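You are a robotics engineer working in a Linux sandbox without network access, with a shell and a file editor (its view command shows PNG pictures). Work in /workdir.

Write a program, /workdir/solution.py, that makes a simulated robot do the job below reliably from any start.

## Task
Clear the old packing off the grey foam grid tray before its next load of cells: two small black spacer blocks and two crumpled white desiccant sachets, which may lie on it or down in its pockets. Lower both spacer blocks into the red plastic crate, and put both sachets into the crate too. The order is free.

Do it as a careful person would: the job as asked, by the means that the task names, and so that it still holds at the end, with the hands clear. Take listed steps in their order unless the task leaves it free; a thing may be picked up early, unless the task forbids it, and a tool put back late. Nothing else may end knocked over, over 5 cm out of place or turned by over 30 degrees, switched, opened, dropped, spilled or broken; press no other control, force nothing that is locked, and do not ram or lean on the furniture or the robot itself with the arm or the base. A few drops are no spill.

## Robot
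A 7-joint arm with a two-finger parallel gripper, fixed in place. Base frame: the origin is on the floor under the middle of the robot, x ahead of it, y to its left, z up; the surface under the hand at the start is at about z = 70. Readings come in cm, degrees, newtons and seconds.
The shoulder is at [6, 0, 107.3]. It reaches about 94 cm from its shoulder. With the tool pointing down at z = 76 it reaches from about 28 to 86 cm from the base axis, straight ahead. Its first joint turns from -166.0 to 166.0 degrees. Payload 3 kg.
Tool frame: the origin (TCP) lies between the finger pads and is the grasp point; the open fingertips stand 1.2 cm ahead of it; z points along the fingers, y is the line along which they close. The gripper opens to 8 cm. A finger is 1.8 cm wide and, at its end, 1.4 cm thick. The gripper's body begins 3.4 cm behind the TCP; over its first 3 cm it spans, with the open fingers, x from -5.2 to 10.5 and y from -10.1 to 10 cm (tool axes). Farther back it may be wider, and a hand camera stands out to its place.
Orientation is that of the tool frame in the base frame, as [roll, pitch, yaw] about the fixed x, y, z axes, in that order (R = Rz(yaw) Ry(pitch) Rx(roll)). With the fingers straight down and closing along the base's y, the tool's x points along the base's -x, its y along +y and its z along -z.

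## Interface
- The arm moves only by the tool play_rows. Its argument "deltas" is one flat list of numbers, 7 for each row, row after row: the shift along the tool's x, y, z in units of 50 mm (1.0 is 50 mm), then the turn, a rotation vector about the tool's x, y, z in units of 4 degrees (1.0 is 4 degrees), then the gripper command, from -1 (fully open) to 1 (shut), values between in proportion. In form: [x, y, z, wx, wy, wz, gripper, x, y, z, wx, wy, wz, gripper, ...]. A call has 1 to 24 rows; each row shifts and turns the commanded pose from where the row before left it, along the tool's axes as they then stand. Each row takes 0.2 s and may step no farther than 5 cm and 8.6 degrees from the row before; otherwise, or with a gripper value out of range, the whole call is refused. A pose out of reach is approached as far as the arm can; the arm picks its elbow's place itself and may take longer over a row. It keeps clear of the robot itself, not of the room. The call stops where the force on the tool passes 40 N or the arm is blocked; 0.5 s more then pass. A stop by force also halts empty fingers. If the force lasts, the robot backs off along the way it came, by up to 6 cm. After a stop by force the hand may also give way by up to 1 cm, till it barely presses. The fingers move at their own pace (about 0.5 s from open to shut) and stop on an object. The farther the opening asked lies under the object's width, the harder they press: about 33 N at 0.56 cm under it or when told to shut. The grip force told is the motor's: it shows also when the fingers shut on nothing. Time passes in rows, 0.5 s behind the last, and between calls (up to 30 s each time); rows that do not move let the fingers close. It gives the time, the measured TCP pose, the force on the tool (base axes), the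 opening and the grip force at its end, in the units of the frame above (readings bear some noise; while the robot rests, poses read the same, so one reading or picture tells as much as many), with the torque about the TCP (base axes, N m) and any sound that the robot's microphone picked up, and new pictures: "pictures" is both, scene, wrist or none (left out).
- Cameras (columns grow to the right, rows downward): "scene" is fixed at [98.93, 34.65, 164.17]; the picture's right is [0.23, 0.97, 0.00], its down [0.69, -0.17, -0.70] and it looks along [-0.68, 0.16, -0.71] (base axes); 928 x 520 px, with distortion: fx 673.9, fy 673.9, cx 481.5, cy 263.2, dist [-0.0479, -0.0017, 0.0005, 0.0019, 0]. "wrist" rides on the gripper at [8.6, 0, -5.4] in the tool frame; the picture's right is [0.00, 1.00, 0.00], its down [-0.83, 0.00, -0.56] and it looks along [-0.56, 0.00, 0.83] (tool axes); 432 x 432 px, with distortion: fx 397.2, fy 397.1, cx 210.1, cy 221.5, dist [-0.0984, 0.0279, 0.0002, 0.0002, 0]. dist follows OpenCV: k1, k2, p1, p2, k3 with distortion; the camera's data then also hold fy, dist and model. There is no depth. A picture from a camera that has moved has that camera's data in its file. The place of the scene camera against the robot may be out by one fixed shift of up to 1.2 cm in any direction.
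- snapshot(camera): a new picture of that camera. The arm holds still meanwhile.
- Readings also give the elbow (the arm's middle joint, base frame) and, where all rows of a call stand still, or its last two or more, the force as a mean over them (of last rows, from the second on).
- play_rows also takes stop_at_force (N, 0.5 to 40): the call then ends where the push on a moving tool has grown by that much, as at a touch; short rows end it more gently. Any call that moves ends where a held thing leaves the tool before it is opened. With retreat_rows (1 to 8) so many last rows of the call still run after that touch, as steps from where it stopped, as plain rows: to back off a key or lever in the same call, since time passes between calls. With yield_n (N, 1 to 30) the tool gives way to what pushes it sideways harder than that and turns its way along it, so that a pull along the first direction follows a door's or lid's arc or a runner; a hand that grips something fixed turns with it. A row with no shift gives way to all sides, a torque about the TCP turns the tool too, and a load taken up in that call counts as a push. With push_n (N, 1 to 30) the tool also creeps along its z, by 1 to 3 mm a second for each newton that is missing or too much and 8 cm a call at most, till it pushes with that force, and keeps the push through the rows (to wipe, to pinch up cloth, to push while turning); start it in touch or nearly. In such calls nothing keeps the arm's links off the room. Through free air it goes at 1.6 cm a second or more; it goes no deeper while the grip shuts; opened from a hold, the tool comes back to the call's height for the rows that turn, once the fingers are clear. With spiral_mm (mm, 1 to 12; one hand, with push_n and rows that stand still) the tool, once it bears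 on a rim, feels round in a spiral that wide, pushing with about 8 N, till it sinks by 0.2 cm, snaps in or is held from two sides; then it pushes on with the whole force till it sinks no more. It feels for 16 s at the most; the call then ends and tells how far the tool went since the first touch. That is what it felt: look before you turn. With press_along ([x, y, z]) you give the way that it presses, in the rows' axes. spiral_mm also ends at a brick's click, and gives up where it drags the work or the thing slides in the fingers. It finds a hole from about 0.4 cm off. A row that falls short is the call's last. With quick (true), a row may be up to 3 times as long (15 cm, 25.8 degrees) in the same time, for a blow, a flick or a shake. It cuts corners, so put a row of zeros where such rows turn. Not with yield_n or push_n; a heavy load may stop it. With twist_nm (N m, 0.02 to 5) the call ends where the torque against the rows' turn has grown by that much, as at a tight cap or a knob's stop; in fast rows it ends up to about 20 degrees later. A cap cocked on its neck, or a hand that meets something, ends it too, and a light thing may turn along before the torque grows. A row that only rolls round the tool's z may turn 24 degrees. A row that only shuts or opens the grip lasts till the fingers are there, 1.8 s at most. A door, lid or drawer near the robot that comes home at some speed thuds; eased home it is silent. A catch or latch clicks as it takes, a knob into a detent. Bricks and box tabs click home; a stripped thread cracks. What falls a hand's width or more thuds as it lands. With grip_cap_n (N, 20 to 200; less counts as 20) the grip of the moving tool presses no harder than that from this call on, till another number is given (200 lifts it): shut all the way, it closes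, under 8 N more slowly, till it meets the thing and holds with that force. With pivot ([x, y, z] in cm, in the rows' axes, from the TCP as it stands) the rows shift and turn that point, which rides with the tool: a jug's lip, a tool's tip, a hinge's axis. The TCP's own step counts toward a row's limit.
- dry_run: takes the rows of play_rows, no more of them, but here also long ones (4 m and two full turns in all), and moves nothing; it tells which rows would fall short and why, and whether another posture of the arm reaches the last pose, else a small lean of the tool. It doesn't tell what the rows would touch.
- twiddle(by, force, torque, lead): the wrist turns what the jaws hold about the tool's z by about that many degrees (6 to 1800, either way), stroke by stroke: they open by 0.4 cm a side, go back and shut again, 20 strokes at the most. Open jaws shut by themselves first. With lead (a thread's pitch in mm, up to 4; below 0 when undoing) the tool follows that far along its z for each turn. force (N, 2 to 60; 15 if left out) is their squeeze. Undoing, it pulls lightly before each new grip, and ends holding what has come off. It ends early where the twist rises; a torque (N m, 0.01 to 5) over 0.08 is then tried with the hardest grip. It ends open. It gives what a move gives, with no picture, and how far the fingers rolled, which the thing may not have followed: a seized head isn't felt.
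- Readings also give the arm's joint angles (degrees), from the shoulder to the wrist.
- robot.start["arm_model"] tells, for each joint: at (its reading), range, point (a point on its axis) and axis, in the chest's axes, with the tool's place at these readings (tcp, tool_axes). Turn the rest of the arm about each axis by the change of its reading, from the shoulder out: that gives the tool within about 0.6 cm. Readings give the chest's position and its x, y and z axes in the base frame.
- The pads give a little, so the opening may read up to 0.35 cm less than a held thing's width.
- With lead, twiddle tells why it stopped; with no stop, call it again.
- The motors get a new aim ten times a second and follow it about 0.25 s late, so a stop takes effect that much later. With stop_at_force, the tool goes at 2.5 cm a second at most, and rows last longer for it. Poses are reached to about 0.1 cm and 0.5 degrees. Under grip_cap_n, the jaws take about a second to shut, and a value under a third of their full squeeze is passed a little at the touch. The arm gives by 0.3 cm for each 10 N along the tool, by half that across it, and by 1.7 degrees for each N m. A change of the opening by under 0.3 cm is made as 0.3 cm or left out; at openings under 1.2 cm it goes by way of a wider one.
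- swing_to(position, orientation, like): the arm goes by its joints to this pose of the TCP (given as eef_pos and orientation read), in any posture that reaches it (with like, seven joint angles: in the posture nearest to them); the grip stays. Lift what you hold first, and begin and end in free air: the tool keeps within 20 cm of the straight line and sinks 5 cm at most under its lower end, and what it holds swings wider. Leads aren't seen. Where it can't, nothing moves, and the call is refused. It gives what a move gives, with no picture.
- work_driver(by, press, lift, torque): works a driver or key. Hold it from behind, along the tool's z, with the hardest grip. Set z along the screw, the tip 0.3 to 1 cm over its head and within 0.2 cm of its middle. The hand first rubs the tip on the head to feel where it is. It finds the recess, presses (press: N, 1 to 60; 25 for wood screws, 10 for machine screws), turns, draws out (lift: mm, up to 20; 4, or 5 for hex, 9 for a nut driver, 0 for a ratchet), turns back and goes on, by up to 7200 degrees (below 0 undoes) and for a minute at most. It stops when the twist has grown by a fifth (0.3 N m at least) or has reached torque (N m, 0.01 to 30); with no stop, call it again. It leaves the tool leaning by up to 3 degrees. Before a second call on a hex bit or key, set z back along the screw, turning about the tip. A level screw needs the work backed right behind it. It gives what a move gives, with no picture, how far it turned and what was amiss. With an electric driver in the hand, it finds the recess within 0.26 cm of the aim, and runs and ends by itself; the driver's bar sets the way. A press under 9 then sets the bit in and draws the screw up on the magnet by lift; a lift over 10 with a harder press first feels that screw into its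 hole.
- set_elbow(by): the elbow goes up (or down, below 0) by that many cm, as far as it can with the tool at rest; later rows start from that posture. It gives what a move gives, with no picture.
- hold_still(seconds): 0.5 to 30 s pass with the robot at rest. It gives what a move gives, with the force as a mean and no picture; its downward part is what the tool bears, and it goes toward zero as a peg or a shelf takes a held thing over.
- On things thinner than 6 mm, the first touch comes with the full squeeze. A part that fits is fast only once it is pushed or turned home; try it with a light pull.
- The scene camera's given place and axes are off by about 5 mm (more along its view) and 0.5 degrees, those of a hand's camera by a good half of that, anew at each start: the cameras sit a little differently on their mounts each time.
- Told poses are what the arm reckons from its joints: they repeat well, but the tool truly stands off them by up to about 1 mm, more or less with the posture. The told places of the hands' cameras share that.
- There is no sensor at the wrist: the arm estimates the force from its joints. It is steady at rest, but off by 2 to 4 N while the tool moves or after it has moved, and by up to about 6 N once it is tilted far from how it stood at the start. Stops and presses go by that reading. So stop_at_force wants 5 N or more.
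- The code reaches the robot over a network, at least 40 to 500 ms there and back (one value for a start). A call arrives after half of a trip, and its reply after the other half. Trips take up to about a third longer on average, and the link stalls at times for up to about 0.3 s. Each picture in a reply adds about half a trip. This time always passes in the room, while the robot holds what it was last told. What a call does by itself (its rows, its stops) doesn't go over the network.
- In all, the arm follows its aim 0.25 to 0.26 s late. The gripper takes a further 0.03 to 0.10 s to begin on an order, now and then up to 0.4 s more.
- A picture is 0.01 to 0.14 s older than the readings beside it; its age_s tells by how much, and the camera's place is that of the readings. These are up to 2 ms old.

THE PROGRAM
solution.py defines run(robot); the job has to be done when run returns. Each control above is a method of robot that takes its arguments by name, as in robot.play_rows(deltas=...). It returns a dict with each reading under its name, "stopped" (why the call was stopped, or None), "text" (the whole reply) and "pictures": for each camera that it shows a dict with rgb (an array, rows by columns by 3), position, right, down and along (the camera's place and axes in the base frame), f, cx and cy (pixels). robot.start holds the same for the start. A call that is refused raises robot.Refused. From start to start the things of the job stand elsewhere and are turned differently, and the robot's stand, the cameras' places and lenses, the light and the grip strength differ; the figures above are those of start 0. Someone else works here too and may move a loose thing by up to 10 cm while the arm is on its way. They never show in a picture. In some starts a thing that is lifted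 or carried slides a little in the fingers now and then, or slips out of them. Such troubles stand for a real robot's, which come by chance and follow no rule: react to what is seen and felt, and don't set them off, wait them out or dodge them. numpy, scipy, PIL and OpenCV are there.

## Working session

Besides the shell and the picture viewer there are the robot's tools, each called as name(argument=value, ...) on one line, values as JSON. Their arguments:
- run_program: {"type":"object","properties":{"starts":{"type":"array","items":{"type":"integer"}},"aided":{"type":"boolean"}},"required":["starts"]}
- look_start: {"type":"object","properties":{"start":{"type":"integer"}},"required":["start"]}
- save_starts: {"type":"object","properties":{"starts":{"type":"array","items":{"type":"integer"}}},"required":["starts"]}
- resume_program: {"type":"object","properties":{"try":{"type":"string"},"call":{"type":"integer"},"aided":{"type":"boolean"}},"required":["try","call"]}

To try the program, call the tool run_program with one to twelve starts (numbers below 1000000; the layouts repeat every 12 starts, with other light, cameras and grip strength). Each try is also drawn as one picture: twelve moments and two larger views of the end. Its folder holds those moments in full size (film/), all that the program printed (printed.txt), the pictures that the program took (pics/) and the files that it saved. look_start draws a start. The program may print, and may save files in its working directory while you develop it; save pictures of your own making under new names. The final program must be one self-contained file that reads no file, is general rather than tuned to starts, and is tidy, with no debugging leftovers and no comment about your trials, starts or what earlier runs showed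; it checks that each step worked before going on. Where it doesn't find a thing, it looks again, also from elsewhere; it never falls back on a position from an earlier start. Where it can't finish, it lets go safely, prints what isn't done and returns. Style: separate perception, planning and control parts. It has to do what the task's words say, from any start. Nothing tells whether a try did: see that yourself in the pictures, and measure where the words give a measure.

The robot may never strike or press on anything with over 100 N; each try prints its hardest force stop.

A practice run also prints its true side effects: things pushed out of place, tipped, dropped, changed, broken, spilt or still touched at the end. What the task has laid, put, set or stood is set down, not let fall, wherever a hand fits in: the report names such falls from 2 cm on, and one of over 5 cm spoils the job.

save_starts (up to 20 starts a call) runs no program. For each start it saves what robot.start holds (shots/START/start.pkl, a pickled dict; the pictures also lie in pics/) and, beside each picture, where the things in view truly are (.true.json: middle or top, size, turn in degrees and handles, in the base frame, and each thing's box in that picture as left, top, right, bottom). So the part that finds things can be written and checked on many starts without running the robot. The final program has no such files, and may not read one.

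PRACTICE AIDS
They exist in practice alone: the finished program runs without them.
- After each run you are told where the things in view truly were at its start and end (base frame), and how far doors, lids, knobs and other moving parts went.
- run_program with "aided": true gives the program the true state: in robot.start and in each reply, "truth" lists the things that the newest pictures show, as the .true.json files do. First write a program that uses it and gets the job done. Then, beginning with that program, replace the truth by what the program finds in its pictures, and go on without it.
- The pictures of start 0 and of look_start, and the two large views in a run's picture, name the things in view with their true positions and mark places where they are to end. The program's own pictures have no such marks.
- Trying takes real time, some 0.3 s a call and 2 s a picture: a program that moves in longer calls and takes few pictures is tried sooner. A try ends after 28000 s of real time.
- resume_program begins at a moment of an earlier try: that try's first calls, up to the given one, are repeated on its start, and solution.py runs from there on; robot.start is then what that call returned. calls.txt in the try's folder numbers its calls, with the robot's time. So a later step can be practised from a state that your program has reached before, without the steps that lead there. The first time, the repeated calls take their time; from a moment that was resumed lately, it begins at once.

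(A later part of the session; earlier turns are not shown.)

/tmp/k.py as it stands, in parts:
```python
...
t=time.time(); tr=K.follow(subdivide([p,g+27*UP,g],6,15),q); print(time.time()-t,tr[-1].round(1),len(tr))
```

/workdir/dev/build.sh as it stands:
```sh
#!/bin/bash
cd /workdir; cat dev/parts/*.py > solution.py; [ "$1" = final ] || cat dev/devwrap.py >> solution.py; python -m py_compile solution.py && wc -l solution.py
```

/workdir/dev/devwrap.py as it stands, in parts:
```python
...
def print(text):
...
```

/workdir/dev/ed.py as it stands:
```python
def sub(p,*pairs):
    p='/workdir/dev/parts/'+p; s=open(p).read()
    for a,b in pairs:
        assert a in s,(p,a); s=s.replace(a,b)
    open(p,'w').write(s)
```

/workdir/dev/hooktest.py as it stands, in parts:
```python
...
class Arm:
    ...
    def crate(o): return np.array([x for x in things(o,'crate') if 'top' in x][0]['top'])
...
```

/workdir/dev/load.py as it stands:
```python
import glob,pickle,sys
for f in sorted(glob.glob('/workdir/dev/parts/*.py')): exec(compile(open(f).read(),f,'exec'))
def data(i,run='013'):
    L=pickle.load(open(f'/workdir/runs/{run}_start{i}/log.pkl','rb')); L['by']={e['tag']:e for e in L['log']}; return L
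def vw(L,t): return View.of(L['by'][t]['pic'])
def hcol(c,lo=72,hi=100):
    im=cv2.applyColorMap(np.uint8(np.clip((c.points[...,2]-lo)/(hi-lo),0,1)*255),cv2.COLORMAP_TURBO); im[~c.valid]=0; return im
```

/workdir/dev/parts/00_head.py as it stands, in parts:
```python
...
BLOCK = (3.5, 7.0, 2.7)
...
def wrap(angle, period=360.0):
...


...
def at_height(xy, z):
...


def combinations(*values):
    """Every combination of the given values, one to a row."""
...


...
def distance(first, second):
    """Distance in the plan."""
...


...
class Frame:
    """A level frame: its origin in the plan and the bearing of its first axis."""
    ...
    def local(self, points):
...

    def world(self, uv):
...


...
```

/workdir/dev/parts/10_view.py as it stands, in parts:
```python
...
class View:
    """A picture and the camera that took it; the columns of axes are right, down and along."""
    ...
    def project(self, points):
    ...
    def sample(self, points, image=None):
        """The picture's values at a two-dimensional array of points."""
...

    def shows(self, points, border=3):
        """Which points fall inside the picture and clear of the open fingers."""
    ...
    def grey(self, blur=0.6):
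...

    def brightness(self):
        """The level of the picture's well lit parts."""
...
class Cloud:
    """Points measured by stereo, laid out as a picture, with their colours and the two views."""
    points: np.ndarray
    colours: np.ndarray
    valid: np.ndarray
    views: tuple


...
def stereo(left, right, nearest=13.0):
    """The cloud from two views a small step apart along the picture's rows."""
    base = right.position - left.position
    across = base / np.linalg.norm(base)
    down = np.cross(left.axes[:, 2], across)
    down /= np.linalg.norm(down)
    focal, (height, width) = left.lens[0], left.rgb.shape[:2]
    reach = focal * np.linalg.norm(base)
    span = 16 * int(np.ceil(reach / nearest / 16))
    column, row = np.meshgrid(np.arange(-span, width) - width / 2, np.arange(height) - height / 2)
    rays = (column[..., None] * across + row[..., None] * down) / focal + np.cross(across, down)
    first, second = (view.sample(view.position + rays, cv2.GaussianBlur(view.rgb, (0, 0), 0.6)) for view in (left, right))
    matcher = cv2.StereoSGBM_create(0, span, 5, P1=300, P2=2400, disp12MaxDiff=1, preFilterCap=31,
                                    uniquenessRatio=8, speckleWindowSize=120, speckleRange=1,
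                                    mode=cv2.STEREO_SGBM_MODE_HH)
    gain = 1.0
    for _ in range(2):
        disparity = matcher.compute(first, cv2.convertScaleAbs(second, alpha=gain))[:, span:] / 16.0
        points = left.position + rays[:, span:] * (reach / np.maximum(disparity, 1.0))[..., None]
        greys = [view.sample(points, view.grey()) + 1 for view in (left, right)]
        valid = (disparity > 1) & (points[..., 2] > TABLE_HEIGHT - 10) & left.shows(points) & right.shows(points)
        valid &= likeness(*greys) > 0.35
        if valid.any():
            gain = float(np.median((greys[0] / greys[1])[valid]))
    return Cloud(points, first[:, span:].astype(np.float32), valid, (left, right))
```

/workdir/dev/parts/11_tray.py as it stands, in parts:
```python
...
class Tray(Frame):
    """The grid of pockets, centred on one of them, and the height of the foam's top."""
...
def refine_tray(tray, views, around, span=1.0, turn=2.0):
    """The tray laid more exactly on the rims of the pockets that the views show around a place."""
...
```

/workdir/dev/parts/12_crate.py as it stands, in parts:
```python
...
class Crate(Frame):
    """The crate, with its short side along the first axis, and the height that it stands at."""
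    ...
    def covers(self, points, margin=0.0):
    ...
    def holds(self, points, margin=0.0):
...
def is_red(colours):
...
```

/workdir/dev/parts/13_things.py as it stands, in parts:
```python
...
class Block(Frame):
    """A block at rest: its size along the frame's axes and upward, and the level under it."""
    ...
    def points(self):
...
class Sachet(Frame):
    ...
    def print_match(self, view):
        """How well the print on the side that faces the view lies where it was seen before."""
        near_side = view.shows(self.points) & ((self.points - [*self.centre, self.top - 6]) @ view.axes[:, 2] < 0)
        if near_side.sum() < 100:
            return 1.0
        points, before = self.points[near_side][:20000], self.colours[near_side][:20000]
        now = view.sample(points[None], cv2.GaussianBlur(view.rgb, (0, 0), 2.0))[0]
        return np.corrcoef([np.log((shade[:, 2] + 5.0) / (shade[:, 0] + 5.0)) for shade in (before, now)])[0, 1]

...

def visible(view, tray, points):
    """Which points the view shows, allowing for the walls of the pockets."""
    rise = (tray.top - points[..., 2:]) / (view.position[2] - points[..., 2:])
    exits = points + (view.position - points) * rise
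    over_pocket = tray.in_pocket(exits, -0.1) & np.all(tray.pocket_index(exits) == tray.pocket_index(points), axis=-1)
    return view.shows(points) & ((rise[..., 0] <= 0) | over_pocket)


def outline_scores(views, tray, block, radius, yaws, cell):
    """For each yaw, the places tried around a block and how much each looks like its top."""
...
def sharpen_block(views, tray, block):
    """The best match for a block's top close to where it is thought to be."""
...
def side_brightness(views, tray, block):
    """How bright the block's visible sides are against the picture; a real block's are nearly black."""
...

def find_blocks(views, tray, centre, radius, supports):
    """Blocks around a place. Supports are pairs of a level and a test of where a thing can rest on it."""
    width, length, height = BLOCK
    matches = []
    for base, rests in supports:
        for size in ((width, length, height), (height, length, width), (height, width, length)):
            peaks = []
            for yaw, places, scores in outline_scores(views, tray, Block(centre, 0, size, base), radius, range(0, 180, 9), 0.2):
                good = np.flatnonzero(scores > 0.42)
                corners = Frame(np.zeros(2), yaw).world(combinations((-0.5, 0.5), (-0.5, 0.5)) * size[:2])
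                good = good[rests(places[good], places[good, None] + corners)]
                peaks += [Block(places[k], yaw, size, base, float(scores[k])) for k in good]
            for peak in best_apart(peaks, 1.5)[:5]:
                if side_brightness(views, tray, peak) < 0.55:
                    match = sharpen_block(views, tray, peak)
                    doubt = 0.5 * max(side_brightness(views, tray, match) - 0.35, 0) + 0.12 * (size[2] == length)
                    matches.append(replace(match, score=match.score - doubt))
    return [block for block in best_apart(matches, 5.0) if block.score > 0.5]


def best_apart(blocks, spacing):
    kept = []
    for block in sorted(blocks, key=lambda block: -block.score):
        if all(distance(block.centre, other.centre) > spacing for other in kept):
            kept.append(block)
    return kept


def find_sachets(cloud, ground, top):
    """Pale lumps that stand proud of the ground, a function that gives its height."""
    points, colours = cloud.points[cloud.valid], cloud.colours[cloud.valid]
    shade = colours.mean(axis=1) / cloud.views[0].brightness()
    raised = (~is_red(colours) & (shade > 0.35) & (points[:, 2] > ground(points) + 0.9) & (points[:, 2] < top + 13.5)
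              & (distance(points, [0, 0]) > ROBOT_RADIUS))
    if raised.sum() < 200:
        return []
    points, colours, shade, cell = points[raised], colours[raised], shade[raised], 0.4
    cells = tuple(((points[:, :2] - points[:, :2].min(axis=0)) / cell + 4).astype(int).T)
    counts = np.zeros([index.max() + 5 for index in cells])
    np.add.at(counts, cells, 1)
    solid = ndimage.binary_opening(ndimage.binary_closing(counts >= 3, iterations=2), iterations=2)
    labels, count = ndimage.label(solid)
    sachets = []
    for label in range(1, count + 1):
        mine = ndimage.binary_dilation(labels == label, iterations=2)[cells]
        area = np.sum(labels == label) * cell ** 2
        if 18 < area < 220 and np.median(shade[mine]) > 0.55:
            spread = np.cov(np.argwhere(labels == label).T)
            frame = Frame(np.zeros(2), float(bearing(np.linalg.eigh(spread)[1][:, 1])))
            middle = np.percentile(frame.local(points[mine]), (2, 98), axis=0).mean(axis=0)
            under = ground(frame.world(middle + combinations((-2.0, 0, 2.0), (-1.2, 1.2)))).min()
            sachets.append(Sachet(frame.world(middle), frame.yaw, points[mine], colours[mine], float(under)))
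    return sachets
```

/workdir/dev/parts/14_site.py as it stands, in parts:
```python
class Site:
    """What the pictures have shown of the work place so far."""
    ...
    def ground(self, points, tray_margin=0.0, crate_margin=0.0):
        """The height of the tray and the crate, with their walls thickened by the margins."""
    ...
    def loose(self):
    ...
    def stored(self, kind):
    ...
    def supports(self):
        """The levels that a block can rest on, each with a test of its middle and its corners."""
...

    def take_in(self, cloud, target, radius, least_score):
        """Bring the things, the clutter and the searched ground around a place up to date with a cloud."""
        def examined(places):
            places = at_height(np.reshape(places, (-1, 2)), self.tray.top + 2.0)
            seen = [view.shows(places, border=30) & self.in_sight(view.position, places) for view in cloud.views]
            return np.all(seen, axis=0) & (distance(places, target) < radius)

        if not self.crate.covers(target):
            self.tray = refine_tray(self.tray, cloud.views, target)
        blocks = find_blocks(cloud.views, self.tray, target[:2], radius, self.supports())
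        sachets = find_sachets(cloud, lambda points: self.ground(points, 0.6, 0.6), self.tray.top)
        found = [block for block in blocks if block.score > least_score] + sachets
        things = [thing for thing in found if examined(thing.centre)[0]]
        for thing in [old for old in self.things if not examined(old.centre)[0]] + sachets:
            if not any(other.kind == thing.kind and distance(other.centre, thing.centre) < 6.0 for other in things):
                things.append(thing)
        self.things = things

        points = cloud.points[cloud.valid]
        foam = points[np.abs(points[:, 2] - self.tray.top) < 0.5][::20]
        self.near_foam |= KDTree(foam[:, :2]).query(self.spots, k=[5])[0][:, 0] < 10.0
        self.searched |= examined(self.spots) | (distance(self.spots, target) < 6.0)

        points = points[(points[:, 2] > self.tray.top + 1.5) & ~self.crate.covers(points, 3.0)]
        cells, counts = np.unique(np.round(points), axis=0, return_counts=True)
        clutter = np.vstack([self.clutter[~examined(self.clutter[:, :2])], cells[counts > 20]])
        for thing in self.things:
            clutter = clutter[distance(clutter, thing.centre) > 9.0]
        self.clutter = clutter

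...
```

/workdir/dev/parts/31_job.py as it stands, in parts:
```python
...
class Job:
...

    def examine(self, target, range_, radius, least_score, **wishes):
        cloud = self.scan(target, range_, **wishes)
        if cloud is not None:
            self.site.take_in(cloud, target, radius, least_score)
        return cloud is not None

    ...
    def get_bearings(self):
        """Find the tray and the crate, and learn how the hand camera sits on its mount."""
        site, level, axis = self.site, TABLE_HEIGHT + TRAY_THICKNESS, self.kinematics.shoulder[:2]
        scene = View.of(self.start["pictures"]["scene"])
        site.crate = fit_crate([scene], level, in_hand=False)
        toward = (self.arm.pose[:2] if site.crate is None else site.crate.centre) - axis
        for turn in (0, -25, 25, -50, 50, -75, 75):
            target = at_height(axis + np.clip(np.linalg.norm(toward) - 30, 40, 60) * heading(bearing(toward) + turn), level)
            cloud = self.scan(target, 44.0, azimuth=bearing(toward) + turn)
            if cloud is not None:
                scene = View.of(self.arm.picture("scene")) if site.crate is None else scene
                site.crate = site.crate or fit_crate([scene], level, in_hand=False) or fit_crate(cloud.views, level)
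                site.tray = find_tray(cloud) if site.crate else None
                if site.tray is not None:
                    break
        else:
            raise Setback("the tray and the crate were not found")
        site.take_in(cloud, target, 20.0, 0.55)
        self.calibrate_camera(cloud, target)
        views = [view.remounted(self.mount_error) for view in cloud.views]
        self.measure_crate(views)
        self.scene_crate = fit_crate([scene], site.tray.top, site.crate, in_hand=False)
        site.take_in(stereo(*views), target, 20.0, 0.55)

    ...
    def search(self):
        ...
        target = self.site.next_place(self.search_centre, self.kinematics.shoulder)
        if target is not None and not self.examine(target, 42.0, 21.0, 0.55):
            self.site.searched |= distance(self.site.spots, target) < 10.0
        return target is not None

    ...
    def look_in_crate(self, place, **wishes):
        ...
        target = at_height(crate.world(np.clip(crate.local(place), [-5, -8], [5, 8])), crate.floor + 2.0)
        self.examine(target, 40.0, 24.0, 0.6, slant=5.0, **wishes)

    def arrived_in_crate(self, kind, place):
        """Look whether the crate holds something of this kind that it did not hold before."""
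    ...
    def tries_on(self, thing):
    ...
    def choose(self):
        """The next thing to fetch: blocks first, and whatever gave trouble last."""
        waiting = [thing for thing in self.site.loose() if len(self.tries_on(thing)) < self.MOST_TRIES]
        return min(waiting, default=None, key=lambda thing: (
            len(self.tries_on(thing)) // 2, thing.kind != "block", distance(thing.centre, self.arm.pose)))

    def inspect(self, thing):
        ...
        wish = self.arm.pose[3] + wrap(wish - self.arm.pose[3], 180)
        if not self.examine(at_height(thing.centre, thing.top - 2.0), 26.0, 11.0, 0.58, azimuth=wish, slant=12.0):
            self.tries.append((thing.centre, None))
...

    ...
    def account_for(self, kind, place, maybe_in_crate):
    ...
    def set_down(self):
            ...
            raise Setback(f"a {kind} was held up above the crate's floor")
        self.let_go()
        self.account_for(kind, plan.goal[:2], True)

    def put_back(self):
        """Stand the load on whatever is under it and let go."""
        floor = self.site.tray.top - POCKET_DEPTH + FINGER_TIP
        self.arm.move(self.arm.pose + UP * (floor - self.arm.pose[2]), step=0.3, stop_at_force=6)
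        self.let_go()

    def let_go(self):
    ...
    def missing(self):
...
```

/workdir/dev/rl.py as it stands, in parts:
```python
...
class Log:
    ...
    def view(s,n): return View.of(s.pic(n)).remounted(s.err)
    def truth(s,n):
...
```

```bash
cd /workdir; cat > dev/ds.py <<'E'
exec(open('/workdir/dev/rl.py').read())
import json,os
def layout(run,L):
    i=int(run.split('start')[1])%12
    T=json.load(open(f'/workdir/shots/{i}/pics/000_scene.true.json'))['things']
    B=[t for t in T if 'block' in t['name']]; C=[t for t in T if 'top' in t][0]
    site=Site(); site.tray=Tray(np.array(B[0]['centre'][:2]),B[0]['yaw'],L.top); site.crate=Crate(np.array(C['top'][:2]),B[0]['yaw'],L.top)
    return site
def pairs(run,limit=22):
    L=Log(run); site=layout(run,L); base=site.tray; k=0
    for n in range(1,len(L.log)-1):
        a,m,b=L.log[n-1],L.log[n],L.log[n+1]
        if a[0]==b[0]=='snapshot' and a[1]['camera']==b[1]['camera']=='wrist' and m[0]=='play_rows' and len(m[1]['deltas'])<=21 and abs(m[1]['deltas'][1])>0.25 and abs(m[1]['deltas'][2])<0.1:
            V=[L.view(n),L.view(n+2)]
            if not 3<np.linalg.norm(V[0].position-V[1].position)<7.5: continue
            mid=(V[0].position+V[1].position)/2; target=mid+V[0].axes[:,2]*(78-mid[2])/V[0].axes[2,2]
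            site.tray=base if site.crate.covers(target) else refine_tray(base,V,target)
            T={tuple(t.get('centre',t.get('top'))):t for j in (n,n+2) for t in L.truth(j)}
            yield n,site,V,target,list(T.values()); k+=1
            if k>=limit: return
E
cat > dev/t14.py <<'E'
exec(open('/workdir/dev/ds.py').read())
for run in sys.argv[1:]:
    for n,site,V,target,T in pairs(run,34 if run=='015_start0' else 20):
        c=stereo(*V); tr=site.tray
        P,Cc=c.points[c.valid],c.colours[c.valid]
        foam=Cc[(np.abs(P[:,2]-tr.top)<0.4)&~is_red(Cc)]
        for s in find_sachets(c,lambda p: site.ground(p,.6,.6),tr.top):
            d=min([distance(t['centre'],s.centre) for t in T if 'sachet' in t['name']]+[99])
            z=s.points[:,2]; br=np.log((s.colours[:,2]+5)/(s.colours[:,0]+5))
            print(run[4:],n,'T' if d<4 else 'F',f"top {s.top:.1f} n {len(z)} flat {np.mean(np.abs(z-tr.top)<0.5):.2f} spread {np.percentile(z,90)-np.percentile(z,10):.1f} shade {np.median(s.colours.mean(1))/V[0].brightness():.2f} print {np.percentile(br,95)-np.percentile(br,30):.2f} crate {int(site.crate.holds(s.centre))} inview {int(all(v.shows(at_height(s.centre,s.top),30) for v in V))}",flush=True)
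E
(python dev/t14.py 015_start0 015_start1 015_start2 014_start9 > /tmp/a.txt &  python dev/t14.py 015_start6 015_start7 015_start11 014_start4 > /tmp/b.txt; wait); cat /tmp/a.txt /tmp/b.txt > /tmp/s.txt; grep ' F ' /tmp/s.txt; grep -c ' T ' /tmp/s.txt; python - <<'E'
import numpy as np
R=[l.split() for l in open('/tmp/s.txt') if ' T ' in l]
for k in ('top','n','flat','spread','shade','print'):
    v=[float(r[r.index(k)+1]) for r in R]; print(k,np.percentile(v,[0,3,10,50,90,100]).round(2))
E
```

```text
start0 126 F top 81.3 n 1213 flat 0.42 spread 3.1 shade 0.92 print 0.03 crate 0 inview 1
start0 185 F top 82.4 n 1007 flat 0.67 spread 1.4 shade 0.74 print 0.02 crate 0 inview 1
start0 204 F top 79.6 n 1315 flat 0.01 spread 2.8 shade 0.73 print 0.02 crate 0 inview 1
start6 19 F top 77.4 n 2130 flat 0.00 spread 1.6 shade 0.58 print 0.02 crate 0 inview 1
start4 85 F top 83.9 n 1476 flat 0.00 spread 1.1 shade 0.61 print 0.05 crate 1 inview 1
start4 89 F top 83.6 n 1962 flat 0.00 spread 0.8 shade 0.66 print 0.04 crate 1 inview 1
59
top [84.9  85.15 85.3  86.6  89.54 90.9 ]
n [ 2338.    3470.36  4797.6   5452.    9854.   10713.  ]
flat [0.   0.   0.   0.   0.02 0.03]
spread [2.2  2.35 2.8  3.1  3.72 4.6 ]
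shade [0.95 0.96 0.99 1.08 1.47 1.74]
print [0.11 0.12 0.13 0.15 0.17 0.19]
```

```bash
cd /workdir; cat > dev/t15.py <<'E'
exec(open('/workdir/dev/ds.py').read())
def feats(b,c,V,tr):
    ticks=[np.linspace(-s/2+0.5,s/2-0.5,int(s/0.15)) for s in b.size[:2]]
    pts=at_height(b.world(combinations(*ticks)),b.top)
    # rays of the cloud through the top
    eye=V[0].position; P=c.points; t=(b.top-eye[2])/(P[...,2]-eye[2]); hit=eye[:2]+(P[...,:2]-eye[:2])*t[...,None]
    on=np.all(np.abs(b.local(hit))<np.array(b.size[:2])/2-0.4,axis=-1)
    z=P[...,2][on]-b.top; v=c.valid[on]
    if on.sum()<20: return 0,0,0,0
    hp=[]
    for w in V:
        g=np.log(w.grey(0.7)+8); g=g-cv2.GaussianBlur(g,(0,0),3); m=visible(w,tr,pts[None])[0]
        if m.sum()>20: hp.append(np.std(w.sample(pts[None],g)[0][m]))
    return np.mean(v&(z<-1.2)),np.mean(v&(np.abs(z)<0.7)),np.mean(v&(z>1.2)),np.mean(hp) if hp else 0
def cands(views,tray,centre,radius,supports):
    width, length, height = BLOCK; matches=[]
    for base, rests in supports:
        for size in ((width, length, height), (height, length, width), (height, width, length)):
            peaks = []
            for yaw, places, scores in outline_scores(views, tray, Block(centre, 0, size, base), radius, range(0, 180, 9), 0.2):
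                good = np.flatnonzero(scores > 0.33)
                corners = Frame(np.zeros(2), yaw).world(combinations((-0.5, 0.5), (-0.5, 0.5)) * size[:2])
                good = good[rests(places[good], places[good, None] + corners)]
                good=good[np.argsort(-scores[good])[:300]]
                peaks += [Block(places[k], yaw, size, base, float(scores[k])) for k in good]
            for peak in best_apart(peaks, 1.5)[:6]:
                m=sharpen_block(views,tray,peak); matches.append((peak,m))
    return matches
out=[]
for run in sys.argv[2:]:
    for n,site,V,target,T in pairs(run,26 if run=='015_start0' else 14):
        c=stereo(*V); tr=site.tray; close=V[0].position[2]<108
        B=[t for t in T if 'block' in t['name']]
        for peak,m in cands(V,tr,target[:2],13 if close else 21,site.supports()):
            d=min([np.linalg.norm(np.r_[m.centre,m.top]-[*t['centre'][:2],t['foot_top_z'][1]])+abs(wrap(t['yaw']-m.yaw,180))/15+(m.size!=BLOCK) for t in B]+[99])
            dd=min([distance(m.centre,t['centre']) for t in B]+[99])
            inview=all(v.shows(at_height(m.centre,tr.top+2),30) for v in V)
            out.append(dict(run=run,n=n,close=close,d=d,dd=dd,coarse=peak.score,score=m.score,side=side_brightness(V,tr,m),f=feats(m,c,V,tr),size=m.size,base=m.base,inview=inview,centre=m.centre))
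pickle.dump(out,open(sys.argv[1],'wb'))
E
(OMP_NUM_THREADS=1 timeout 560 python dev/t15.py /tmp/a.pkl 015_start0 015_start1 014_start9 &  OMP_NUM_THREADS=1 timeout 560 python dev/t15.py /tmp/b.pkl 015_start2 015_start6 015_start7 015_start11 014_start4; wait); cat > dev/t16.py <<'E'
import pickle,numpy as np
np.set_printoptions(precision=2,suppress=True,linewidth=200)
R=[r for f in 'ab' for r in pickle.load(open(f'/tmp/{f}.pkl','rb')) if r['inview']]
T=[r for r in R if r['d']<1.0]; F=[r for r in R if r['dd']>4 and r['side']<0.55 and r['score']>0.45]
print(len(T),len(F))
def row(r): return [r['coarse'],r['score'],r['side'],*r['f']]
for name,S in (('T',T),('F',F)):
    print(name,'coarse score side below at above hp'); print(np.percentile([row(r) for r in S],[0,3,10,50,90,97,100],axis=0)*[1,1,1,1,1,1,10])
for r in sorted(F,key=lambda r:-r['score'])[:14]: print(r['run'],r['n'],r['close'],r['size'],round(r['base'],1),np.array(row(r))*[1,1,1,1,1,1,10])
print()
for r in sorted(T,key=lambda r:r['score'])[:8]: print(r['run'],r['n'],r['close'],r['size'],round(r['base'],1),np.array(row(r))*[1,1,1,1,1,1,10])
E
python dev/t16.py
```

```text
81 310
T coarse score side below at above hp
[[0.34 0.44 0.21 0.   0.   0.   0.06]
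 [0.47 0.58 0.23 0.   0.01 0.   0.07]
 [0.51 0.67 0.27 0.   0.02 0.   0.09]
 [0.64 0.77 0.4  0.08 0.07 0.   0.15]
 [0.7  0.82 0.4  0.24 0.23 0.   0.26]
 [0.73 0.84 0.42 0.31 0.31 0.04 0.42]
 [0.8  0.88 0.96 0.44 0.35 0.13 0.89]]
F coarse score side below at above hp
[[0.33 0.45 0.18 0.   0.   0.   0.18]
 [0.36 0.45 0.31 0.   0.   0.   0.22]
 [0.39 0.46 0.4  0.   0.   0.   0.25]
 [0.43 0.48 0.4  0.8  0.   0.   0.31]
 [0.48 0.53 0.52 0.99 0.03 0.08 0.51]
 [0.51 0.56 0.54 1.   0.06 0.3  0.65]
 [0.54 0.62 0.55 1.   0.42 0.76 0.95]]
015_start0 130 True (2.7, 7.0, 3.5) 74.4 [0.48 0.62 0.4  0.83 0.   0.   0.26]
015_start0 130 True (3.5, 7.0, 2.7) 74.4 [0.54 0.61 0.4  0.84 0.   0.   0.28]
015_start11 60 False (2.7, 7.0, 3.5) 74.3 [0.44 0.59 0.27 0.   0.01 0.58 0.49]
015_start7 57 True (3.5, 7.0, 2.7) 74.4 [0.49 0.57 0.53 0.98 0.   0.   0.3 ]
015_start0 130 True (2.7, 3.5, 7.0) 74.4 [0.52 0.57 0.4  0.9  0.   0.   0.23]
015_start7 53 False (2.7, 7.0, 3.5) 74.4 [0.45 0.57 0.44 1.   0.   0.   0.35]
014_start4 2 False (2.7, 3.5, 7.0) 74.3 [0.48 0.56 0.4  0.79 0.   0.   0.35]
015_start11 2 False (2.7, 7.0, 3.5) 74.3 [0.49 0.56 0.4  0.87 0.   0.   0.35]
015_start2 58 True (3.5, 7.0, 2.7) 74.3 [0.51 0.56 0.4  0.81 0.   0.01 0.23]
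015_start7 38 False (2.7, 7.0, 3.5) 74.4 [0.46 0.56 0.44 1.   0.   0.   0.37]
015_start11 60 False (2.7, 3.5, 7.0) 74.3 [0.47 0.56 0.32 0.16 0.04 0.19 0.47]
015_start7 2 False (2.7, 3.5, 7.0) 74.4 [0.5  0.56 0.4  0.69 0.   0.   0.44]
015_start11 2 False (3.5, 7.0, 2.7) 74.3 [0.48 0.55 0.4  0.85 0.   0.03 0.38]
015_start1 23 False (2.7, 3.5, 7.0) 74.3 [0.46 0.55 0.4  0.66 0.   0.   0.41]

015_start0 155 False (3.5, 7.0, 2.7) 81.3 [0.34 0.44 0.27 0.   0.05 0.13 0.3 ]
015_start0 151 False (3.5, 7.0, 2.7) 81.3 [0.47 0.52 0.4  0.19 0.   0.03 0.19]
015_start0 122 True (3.5, 7.0, 2.7) 74.4 [0.37 0.57 0.4  0.03 0.07 0.   0.16]
015_start7 114 False (3.5, 7.0, 2.7) 81.3 [0.51 0.6  0.27 0.03 0.04 0.04 0.72]
014_start4 101 False (3.5, 7.0, 2.7) 81.2 [0.55 0.61 0.31 0.   0.12 0.02 0.36]
014_start9 81 False (3.5, 7.0, 2.7) 81.2 [0.53 0.65 0.52 0.09 0.04 0.12 0.89]
015_start7 74 False (3.5, 7.0, 2.7) 81.3 [0.52 0.66 0.4  0.33 0.03 0.   0.11]
015_start0 126 False (3.5, 7.0, 2.7) 74.4 [0.5  0.66 0.4  0.05 0.07 0.   0.21]
```

```bash
cd /workdir; cat >> dev/t16.py <<'E'
print('----')
def sc(r):
    f=r['f']; return r['score']-0.5*max(r['side']-0.35,0)-0.12*(r['size'][2]==7)-0.35*max(f[0]+f[2]-0.2,0)
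for r in sorted(F,key=lambda r:-sc(r))[:8]: print(round(sc(r),2),r['run'],r['n'],r['close'],r['size'],round(r['base'],1),r['centre'],np.array(row(r))*[1,1,1,1,1,1,10])
best={}
for r in R:
    if r['dd']<3:
        k=(r['run'],r['n'],tuple(np.round(r['centre']/12)))
        if k not in best or sc(r)>sc(best[k]): best[k]=r
print(len(best))
for r in sorted(best.values(),key=sc)[:12]: print(round(sc(r),2),round(r['d'],1),r['run'],r['n'],r['close'],r['size'],round(r['base'],1),np.array(row(r))*[1,1,1,1,1,1,10])
print([ (round(r['d'],1),r['run'],r['n'],r['size'],round(sc(r),2)) for r in best.values() if r['d']>1 and sc(r)>0.48])
E
python dev/t16.py | sed -n '/----/,$p'
```

```text
----
0.51 015_start6 2 False (2.7, 7.0, 3.5) 74.4 [25.54 29.14] [0.47 0.54 0.4  0.05 0.   0.01 0.3 ]
0.49 015_start6 2 False (3.5, 7.0, 2.7) 74.4 [25.43 29.2 ] [0.44 0.51 0.4  0.07 0.   0.08 0.34]
0.47 015_start1 2 False (3.5, 7.0, 2.7) 74.3 [21.61 19.79] [0.45 0.49 0.4  0.02 0.   0.   0.4 ]
0.46 015_start6 19 False (2.7, 7.0, 3.5) 74.4 [10.32 25.9 ] [0.41 0.46 0.18 0.   0.   0.11 0.43]
0.46 015_start11 60 False (2.7, 7.0, 3.5) 74.3 [27.53 27.8 ] [0.43 0.46 0.35 0.   0.   0.   0.54]
0.45 015_start11 60 False (2.7, 7.0, 3.5) 74.3 [53.81 44.68] [0.44 0.59 0.27 0.   0.01 0.58 0.49]
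0.45 015_start0 82 False (2.7, 7.0, 3.5) 80.1 [ 5.94 50.43] [0.45 0.47 0.41 0.   0.   0.   0.62]
0.45 015_start1 42 False (2.7, 7.0, 3.5) 74.3 [-8.38 49.4 ] [0.44 0.47 0.4  0.   0.   0.   0.49]
108
0.04 6.9 014_start4 89 False (2.7, 3.5, 7.0) 81.2 [0.39 0.4  0.6  0.54 0.   0.   0.32]
0.04 10.6 014_start9 103 False (2.7, 3.5, 7.0) 81.2 [0.47 0.47 0.96 0.12 0.   0.   0.57]
0.06 8.5 015_start7 118 True (2.7, 3.5, 7.0) 74.4 [0.4  0.42 0.39 0.83 0.   0.   0.37]
0.13 11.5 014_start9 81 False (2.7, 3.5, 7.0) 81.2 [0.35 0.49 0.56 0.58 0.   0.   0.65]
0.18 10.8 015_start0 98 False (2.7, 3.5, 7.0) 81.3 [0.48 0.53 0.63 0.47 0.   0.   0.42]
0.19 10.8 015_start6 23 False (2.7, 3.5, 7.0) 74.4 [0.45 0.47 0.4  0.59 0.   0.   0.39]
0.21 8.3 014_start4 97 False (2.7, 3.5, 7.0) 81.2 [0.39 0.41 0.51 0.17 0.   0.   0.28]
0.21 11.2 015_start11 43 False (2.7, 3.5, 7.0) 81.2 [0.38 0.46 0.4  0.49 0.   0.   0.27]
0.21 10.2 015_start0 43 False (2.7, 3.5, 7.0) 81.3 [0.4  0.48 0.4  0.55 0.   0.   0.3 ]
0.22 6.0 015_start7 98 False (2.7, 3.5, 7.0) 74.4 [0.51 0.4  0.47 0.   0.   0.   0.19]
0.22 3.8 014_start9 22 False (2.7, 7.0, 3.5) 74.3 [0.42 0.47 0.4  0.84 0.   0.   0.45]
0.24 11.4 014_start9 41 False (2.7, 3.5, 7.0) 81.2 [0.41 0.46 0.4  0.43 0.   0.   0.28]
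[(np.float64(1.3), '015_start0', 155, (3.5, 7.0, 2.7), 0.59), (np.float64(1.6), '015_start0', 159, (3.5, 7.0, 2.7), 0.53), (np.float64(2.1), '014_start9', 45, (2.7, 7.0, 3.5), 0.54), (np.float64(2.4), '014_start4', 62, (2.7, 7.0, 3.5), np.float32(0.51))]
```

```bash
cd /workdir; python - <<'E'
exec(open('dev/ed.py').read())
sub('10_view.py',
('''    """Points measured by stereo, laid out as a picture, with their colours and the two views."""
    points: np.ndarray
    colours: np.ndarray
    valid: np.ndarray
    views: tuple
''','''    """Points measured by stereo, laid out as the picture of a rectified view, and the two views taken."""
    points: np.ndarray
    valid: np.ndarray
    rectified: View
    views: tuple

    @property
    def colours(self):
        return self.rectified.rgb

    def contradicts(self, points):
        """The share of these points along whose rays another height was measured."""
        column, row = np.clip(np.round(self.rectified.project(points)), 0, np.array(self.valid.shape[::-1]) - 1).astype(int).T
        return np.mean(self.valid[row, column] & (np.abs(self.points[row, column, 2] - points[:, 2]) > 1.2))
'''),
('''    return Cloud(points, first[:, span:].astype(np.float32), valid, (left, right))
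''','''    rectified = View(first[:, span:].astype(np.float32), left.position, np.column_stack([across, down, np.cross(across, down)]),
                     (focal, focal, width / 2, height / 2, *np.zeros(5)))
    return Cloud(points, valid, rectified, (left, right))


'''))
s=open('dev/parts/13_things.py').read()
a=s.index('def find_blocks('); b=s.index('def best_apart(')
s=s[:a]+'''def block_candidates(views, tray, guess, radius, rests, count=12):
    """The places and yaws around a guess that look most like its top, a little apart from each other."""
    rows = [np.zeros((0, 4))]
    for yaw, places, scores in outline_scores(views, tray, guess, radius, range(0, 180, 9), 0.2):
        good = np.flatnonzero(scores > 0.33)
        corners = Frame(np.zeros(2), yaw).world(combinations((-0.5, 0.5), (-0.5, 0.5)) * guess.size[:2])
        good = good[rests(places[good], places[good, None] + corners)]
        rows.append(np.column_stack([at_height(places[good], yaw), scores[good]]))
    rows, peaks = np.vstack(rows), []
    while len(rows) and len(peaks) < count:
        best = rows[rows[:, 3].argmax()]
        peaks.append(replace(guess, centre=best[:2], yaw=best[2], score=best[3]))
        rows = rows[distance(rows, best) > 1.5]
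    return peaks


def block_doubt(cloud, tray, block):
    """What speaks against a block: bright sides, another height measured on its top, or standing on end."""
    face = replace(block, size=(block.size[0] - 0.8, block.size[1] - 0.8, block.size[2])).points
    return (0.5 * max(side_brightness(cloud.views, tray, block) - 0.35, 0) + 0.35 * max(cloud.contradicts(face) - 0.2, 0)
            + 0.1 * (block.size[2] == max(BLOCK)))


def find_blocks(cloud, tray, centre, radius, supports):
    """Blocks around a place. Supports are pairs of a level and a test of where a thing can rest on it."""
    width, length, height = BLOCK
    matches = []
    for base, rests in supports:
        for size in ((width, length, height), (height, length, width), (height, width, length)):
            for peak in block_candidates(cloud.views, tray, Block(centre, 0, size, base), radius, rests):
                if peak.score - block_doubt(cloud, tray, peak) > 0.3:
                    match = sharpen_block(cloud.views, tray, peak)
                    matches.append(replace(match, score=match.score - block_doubt(cloud, tray, match)))
    return [block for block in best_apart(matches, 5.0) if block.score > 0.52]


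'''+s[b:]
open('dev/parts/13_things.py','w').write(s)
sub('13_things.py',
('''        if 18 < area < 220 and np.median(shade[mine]) > 0.55:
''','''        paleness, flat = np.median(shade[mine]), np.mean(np.abs(points[mine, 2] - top) < 0.5)
        printed = np.ptp(np.percentile(blueness(colours[mine]), (30, 95))) > 0.08
        if 18 < area < 220 and (paleness > 0.55 if printed else paleness > 0.9 and flat < 0.15):
'''),
('''np.corrcoef([np.log((shade[:, 2] + 5.0) / (shade[:, 0] + 5.0)) for shade in (before, now)])[0, 1]''','np.corrcoef(blueness(before), blueness(now))[0, 1]'),
('''def visible(view''','''def blueness(colours):
    return np.log((colours[:, 2] + 5.0) / (colours[:, 0] + 5.0))


def visible(view'''),
('"""Pale lumps that stand proud of the ground, a function that gives its height."""','"""Pale lumps, printed or bright, that stand proud of the ground, a function that gives its height."""'))
sub('14_site.py',
('def take_in(self, cloud, target, radius, least_score):','def take_in(self, cloud, target, radius):'),
('find_blocks(cloud.views,','find_blocks(cloud,'),
('''        found = [block for block in blocks if block.score > least_score] + sachets
        things = [thing for thing in found if examined(thing.centre)[0]]
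        for thing in [old for old in self.things if not examined(old.centre)[0]] + sachets:
''','''        things = [thing for thing in blocks + sachets if examined(thing.centre)[0]]
        for thing in [old for old in self.things if not examined(old.centre)[0]] + self.stored("block") + sachets:
'''))
sub('31_job.py',
('def examine(self, target, range_, radius, least_score, **wishes):','def examine(self, target, range_, radius, **wishes):'),
('take_in(cloud, target, radius, least_score)','take_in(cloud, target, radius)'),
(', 20.0, 0.55)',', 20.0)'),('42.0, 21.0, 0.55)','42.0, 21.0)'),('24.0, 0.6, slant','24.0, slant'),('11.0, 0.58, azimuth','11.0, azimuth'),
('''        waiting = [thing for thing in self.site.loose() if len(self.tries_on(thing)) < self.MOST_TRIES]
''','''        waiting = [thing for thing in self.site.loose()
                   if thing.kind in self.missing() and len(self.tries_on(thing)) < self.MOST_TRIES]
'''),
('''        self.let_go()
        self.account_for(kind, plan.goal[:2], True)
''','''        self.let_go()
        if kind == "block":
            self.done[kind] += 1
            if not self.arrived_in_crate(kind, plan.goal[:2]):
                self.site.things.append(Block(plan.goal[:2], plan.goal[3], BLOCK, plan.goal[2] - BLOCK[2] + 0.4))
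        else:
            self.account_for(kind, plan.goal[:2], True)
'''))
E
dev/build.sh; cat > dev/t17.py <<'E'
exec(open('/workdir/dev/ds.py').read())
import time
for run in sys.argv[1:]:
    for n,site,V,target,T in pairs(run,26 if run=='015_start0' else 8):
        t0=time.time(); c=stereo(*V); tr=site.tray; close=V[0].position[2]<108
        B=[t for t in T if 'block' in t['name'] and all(v.shows(at_height(t['centre'][:2],82.),30) for v in V) and distance(t['centre'],target)<(11 if close else 20)]
        F=find_blocks(c,tr,target[:2],12 if close else 21,site.supports()); S=find_sachets(c,lambda p: site.ground(p,.6,.6),tr.top)
        bad=[(b.centre,b.size,round(b.score,2)) for b in F if min([distance(b.centre,t['centre']) for t in T if 'block' in t['name']]+[9])>1.0]
        miss=[t['centre'] for t in B if min([distance(b.centre,t['centre']) for b in F]+[9])>1]
        bs=[s.centre for s in S if min([distance(s.centre,t['centre']) for t in T if 'sachet' in t['name']]+[9])>4]
        if bad or miss or bs: print(run,n,'false',bad,'miss',miss,'sachet',bs,round(time.time()-t0,1),flush=True)
E
(OMP_NUM_THREADS=1 python dev/t17.py 015_start0 015_start1  &  OMP_NUM_THREADS=1 python dev/t17.py 015_start2 015_start6 015_start7 015_start11; wait)
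```

```text
1470 solution.py
015_start0 151 false [] miss [[47.1, 65.5, 82.6], [47.5, 65.3, 85.3]] sachet [] 2.8
015_start0 155 false [] miss [[47.1, 65.5, 82.6]] sachet [] 3.0
015_start0 159 false [(array([48.3, 66. ]), (3.5, 7.0, 2.7), np.float64(0.53))] miss [[47.1, 65.5, 82.6], [47.5, 65.3, 85.3]] sachet [] 3.4
```

run_program(starts=[0,1,2,6,7,11], aided=true)

```text
start 0: the program ran to its end; ended at 286 s after 155 calls; force stops 0; side effects: none; picture: runs/021_start0/film.png
truly, at the start (base frame, cm): spacer block middle [19.0, 60.7, 75.7], turned 45.0 degrees; reject crate top [47.4, 75.0, 81.3], turned 135.0 degrees; spacer block middle [48.5, 31.2, 75.7], turned 45.0 degrees; desiccant sachet middle [32.7, 37.9, 82.2], turned 45.0 degrees; desiccant sachet middle [4.3, 65.9, 82.9], turned 45.0 degrees
truly, at the end (base frame, cm): spacer block middle [47.5, 65.4, 82.6], turned 45.0 degrees; reject crate top [47.3, 75.0, 81.3], turned 135.0 degrees; spacer block middle [41.2, 73.6, 82.6], turned -135.0 degrees; desiccant sachet middle [46.2, 67.4, 88.3], turned -45.0 degrees; desiccant sachet middle [42.0, 86.3, 84.4], turned -6.0 degrees; reject crate middle [47.3, 75.0, 88.6], turned 135.0 degrees; foam grid tray middle [49.8, 91.6, 75.0], turned 45.0 degrees
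1x a block slipped out of the fingers; 1x Done: both spacer blocks and both sachets are

start 1: the program ran to its end; ended at 261 s after 133 calls; force stops 0; side effects: none; picture: runs/021_start1/film.png
truly, at the start (base frame, cm): spacer block middle [26.8, 33.8, 75.7], turned 45.0 degrees; reject crate top [55.2, 48.1, 81.3], turned 135.0 degrees; spacer block middle [56.3, 4.3, 75.7], turned 45.0 degrees; desiccant sachet middle [40.4, 11.0, 82.2], turned 45.0 degrees; desiccant sachet middle [12.1, 39.0, 82.9], turned 45.0 degrees
truly, at the end (base frame, cm): spacer block middle [55.0, 37.7, 82.6], turned 45.0 degrees; reject crate top [55.1, 48.1, 81.3], turned 135.0 degrees; spacer block middle [55.5, 57.5, 82.6], turned 45.0 degrees; desiccant sachet middle [64.6, 41.0, 85.6], turned 51.0 degrees; desiccant sachet middle [46.7, 53.6, 86.3], turned 64.0 degrees; reject crate middle [55.1, 48.1, 88.6], turned 135.0 degrees; foam grid tray middle [57.6, 64.7, 75.0], turned 45.0 degrees
1x Done: both spacer blocks and both sachets are

start 2: the program ran to its end; ended at 349 s after 183 calls; force stops 0; side effects: none; picture: runs/021_start2/film.png
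truly, at the start (base frame, cm): spacer block middle [27.3, 45.4, 75.7], turned 45.0 degrees; reject crate top [55.6, 59.6, 81.3], turned 135.0 degrees; spacer block middle [56.7, 15.9, 75.7], turned 45.0 degrees; desiccant sachet middle [40.9, 22.5, 82.2], turned 45.0 degrees; desiccant sachet middle [12.6, 50.5, 82.9], turned 45.0 degrees
truly, at the end (base frame, cm): spacer block middle [57.1, 63.8, 82.6], turned -135.0 degrees; reject crate top [55.6, 59.7, 81.3], turned 135.0 degrees; spacer block middle [63.0, 49.7, 82.6], turned -46.0 degrees; desiccant sachet middle [50.0, 61.7, 84.8], turned 43.0 degrees; desiccant sachet middle [55.4, 51.9, 86.3], turned 148.0 degrees; reject crate middle [55.6, 59.7, 88.6], turned 135.0 degrees; foam grid tray middle [58.1, 76.3, 75.0], turned 45.0 degrees
1x a block was moved; 2x a block slipped out of the fingers; 1x Done: both spacer blocks and both sachets are

start 6: the program ran to its end; ended at 303 s after 152 calls; force stops 0; side effects: none; picture: runs/021_start6/film.png
truly, at the start (base frame, cm): spacer block middle [20.6, 34.8, 75.7], turned 45.0 degrees; reject crate top [49.0, 49.0, 81.3], turned 135.0 degrees; spacer block middle [50.1, 5.3, 75.7], turned 45.0 degrees; desiccant sachet middle [34.3, 11.9, 82.2], turned 45.0 degrees; desiccant sachet middle [6.0, 39.9, 82.9], turned 45.0 degrees
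truly, at the end (base frame, cm): spacer block middle [48.7, 38.7, 82.6], turned 45.0 degrees; reject crate top [48.9, 49.1, 81.3], turned 135.0 degrees; spacer block middle [49.2, 58.5, 82.6], turned 45.0 degrees; desiccant sachet middle [38.7, 55.8, 84.8], turned 50.0 degrees; desiccant sachet middle [58.2, 49.2, 86.3], turned -30.0 degrees; reject crate middle [48.9, 49.1, 88.6], turned 135.0 degrees; foam grid tray middle [51.4, 65.7, 75.0], turned 45.0 degrees
1x a block slipped out of the fingers; 1x Done: both spacer blocks and both sachets are

start 7: the program ran to its end; ended at 339 s after 183 calls; force stops 0; side effects: none; picture: runs/021_start7/film.png
truly, at the start (base frame, cm): spacer block middle [36.7, 43.7, 75.7], turned 45.0 degrees; reject crate top [65.1, 58.0, 81.3], turned 135.0 degrees; spacer block middle [66.2, 14.3, 75.7], turned 45.0 degrees; desiccant sachet middle [50.3, 20.9, 82.2], turned 45.0 degrees; desiccant sachet middle [22.0, 48.9, 82.9], turned 45.0 degrees
truly, at the end (base frame, cm): spacer block middle [60.0, 53.5, 84.1], turned -135.0 degrees; reject crate top [65.0, 58.1, 81.3], turned 135.0 degrees; spacer block middle [55.4, 58.0, 82.6], turned -135.0 degrees; desiccant sachet middle [61.3, 63.6, 85.6], turned 133.0 degrees; desiccant sachet middle [65.5, 47.9, 86.3], turned 153.0 degrees; reject crate middle [65.0, 58.1, 88.6], turned 135.0 degrees; foam grid tray middle [67.5, 74.6, 75.0], turned 45.0 degrees
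2x a block slipped out of the fingers; 1x Done: both spacer blocks and both sachets are

start 11: the program ran to its end; ended at 350 s after 171 calls; force stops 0; side effects: none; picture: runs/021_start11/film.png
truly, at the start (base frame, cm): spacer block middle [40.6, 10.0, 75.7], turned 0.0 degrees; reject crate top [70.7, 0.0, 81.3], turned 90.0 degrees; spacer block middle [40.6, -31.7, 75.7], turned 0.0 degrees; desiccant sachet middle [34.1, -15.8, 82.2], turned 0.0 degrees; desiccant sachet middle [33.8, 24.0, 82.9], turned 0.0 degrees; reject crate middle [70.7, 0.0, 88.6], turned 90.0 degrees
truly, at the end (base frame, cm): spacer block middle [68.7, -11.0, 82.6], turned -90.0 degrees; reject crate top [70.7, 0.1, 81.3], turned 90.0 degrees; spacer block middle [76.1, 6.5, 82.6], turned 0.0 degrees; desiccant sachet middle [75.9, -6.0, 85.6], turned 92.0 degrees; desiccant sachet middle [68.0, 11.0, 86.3], turned 8.0 degrees; reject crate middle [70.7, 0.1, 88.6], turned 90.0 degrees; foam grid tray middle [84.2, 10.0, 75.0], turned 0.0 degrees
2x a block slipped out of the fingers; 1x Done: both spacer blocks and both sachets are
```

```bash
cd /workdir; cat > dev/tr.sh <<'E'
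#!/bin/bash
# condensed trace: plans, stops, setbacks
grep -E '^(< grasp|< set_down|< rake|!|##|> pick_up|< arrived)|stopped|blocked|w[1-6]\.' /workdir/runs/$1/trace.txt | sed -E 's/\(3.5, 7.0, 2.7\),//g; s/ +/ /g; s/stopped in row/row/; s/the force on the tool changed.*/TOUCH/; s/the held thing left.*/LEFT/; s/\{.stop_at_force.: /{/; s/ F\[[^]]*\]//' | awk '/^ [0-9]/{w=$0; sub(/.* w/,"",w); sub(/ .*/,"",w); if (w==last && $0!~/row/) next; last=w} {print}' | cut -c1-120
E
chmod +x dev/tr.sh; dev/tr.sh 021_start7; echo; dev/tr.sh 021_start0 | tail -22
```

```text
> pick_up(Block([66.2 14.3],45,74.5,0.68))
< grasp = Plan([66.2 14.2 76.8 45. 0. 0. ],8.0,z 104.4) 
 49 t81.6 n4 [66.17, 14.26, 76.79] [45. -0.] w6.96 
< set_down = Plan([ 55.5 58. 83.7 224.9 0. 0. ],8.0,z 101.3) 
 55 t95.9 n11 {6} [55.51, 58.01, 84.28] [-135. -0.] w6.96 row 8: TOUCH
< arrived_in_crate = True 
> pick_up(Block([36.7 43.8],45,74.5,0.74))
< grasp = Plan([ 37.1 44.2 76.8 225. 0. 0. ],8.0,z 104.4) 
< set_down = Plan([ 65.2 48.3 83.7 224.9 0. 0. ],8.0,z 101.3) 
 75 t131.9 n7 [37.19, 44.23, 98.09] [-135. -0.] w0.0 row 7: LEFT
! set_down: a block slipped out of the fingers
## Setback: a block slipped out of the fingers
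> pick_up(Block([36.5 43.7],45,74.5,0.70))
< grasp = Plan([ 36.5 43.8 76.8 225. 0. 0. ],8.0,z 104.4) 
 93 t162.3 n4 [36.46, 43.76, 76.79] [-135. -0.] w6.96 
< set_down = Plan([ 65.2 48.3 83.7 224.9 0. 0. ],8.0,z 101.3) 
 94 t163.8 n7 [36.47, 43.75, 90.16] [-135. -0.] w0.0 row 4: LEFT
! set_down: a block slipped out of the fingers
## Setback: a block slipped out of the fingers
> pick_up(Sachet([23. 48.6],127,top 86.3))
< grasp = Plan([ 22.5 48.6 83.5 127.1 0. 0. ],8.0,z 104.4) 
 113 t195.1 n12 [22.57, 48.74, 83.68] [127. -0.] w3.85 
< set_down = Plan([ 65.4 48.5 87.1 224.9 0. 0. ],8.0,z 104.7) 
 114 t197.0 n6 [22.66, 48.69, 104.45] [127. -0.] w3.66 
 118 t208.1 n17 {6} [65.35, 48.61, 87.46] [-135. -0.] w3.63 row 14: TOUCH
< arrived_in_crate = True 
> pick_up(Sachet([50.9 20.6],138,top 86.0))
< grasp = Plan([ 50.5 20.7 81.8 -45.2 0. 0. ],8.0,z 104.4) 
 137 t244.8 n12 [50.61, 20.65, 82.01] [-45. -0.] w4.48 
< set_down = Plan([61.2 63.6 87.8 44.9 18. 0. ],8.0,z 105.1) 
 142 t258.6 n17 {6} [61.15, 63.5, 86.91] [45. 18.] w4.48 row 17: TOUCH
< arrived_in_crate = True 
> pick_up(Block([36.1 43.9],44,74.5,0.69))
< grasp = Plan([36. 43.9 76.8 44.2 0. 0. ],8.0,z 104.4) 
< rake = [None,None] 
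< rake = False 
 160 t298.5 n4 [36.05, 44.03, 76.78] [44. 0.] w6.96 
< set_down = Plan([ 58.7 54.8 86.4 224.9 0. 0. ],8.0,z 101.3) 
 166 t315.5 n11 {6} [58.67, 54.81, 86.38] [-135. -0.] w6.96 row 11: TOUCH
< arrived_in_crate = True 
## Done: both spacer blocks and both sachets are in the crate.

 92 t162.2 n4 [48.35, 31.44, 76.79] [45. -0.] w6.97 
< set_down = Plan([ 41.3 73.5 83.9 224.8 -9. 0. ],8.0,z 101.5) 
 94 t169.7 n24 [48.7, 51.87, 101.55] [134. -5.] w6.94 
 98 t179.9 n11 {6} [41.18, 73.53, 84.72] [-135. -9.] w6.94 row 6: TOUCH
< arrived_in_crate = True 
> pick_up(Sachet([33.9 37.6],127,top 85.3))
< grasp = Plan([ 32.9 37.7 82.3 -44.7 0. 0. ],8.0,z 104.4) 
 117 t214.8 n12 [32.96, 37.82, 82.22] [-45. -0.] w4.46 
< set_down = Plan([ 46.1 67. 87.9 224.8 0. 0. ],8.0,z 103.2) 
 120 t227.5 n24 [44.99, 64.18, 103.23] [-161. -0.] w4.44 
 123 t231.8 n8 [46.08, 67.09, 91.52] [-135. -0.] w4.46 
 124 t235.1 n18 {6} [46.13, 67.11, 88.25] [-135. -0.] w4.44 row 14: TOUCH
< arrived_in_crate = True 
> pick_up(Sachet([ 5.1 65.5],122,top 86.0))
< grasp = Plan([ 4.6 66.3 83.7 289.3 0. 0. ],8.0,z 104.4) 
 143 t267.7 n12 [4.4, 66.17, 83.9] [-70. 0.] w3.63 
< set_down = Plan([ 40.4 75.9 89.7 224.8 -18. 0. ],8.0,z 107.2) 
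 144 t269.8 n6 [4.5, 66.11, 107.21] [-71. 0.] w3.65 
 145 t273.6 n16 [40.5, 75.89, 107.05] [-135. -18.] w3.64 
 148 t278.9 n17 {6} [40.41, 75.97, 91.19] [-135. -18.] w3.64 row 9: TOUCH
< arrived_in_crate = True 
## Done: both spacer blocks and both sachets are in the crate.
```

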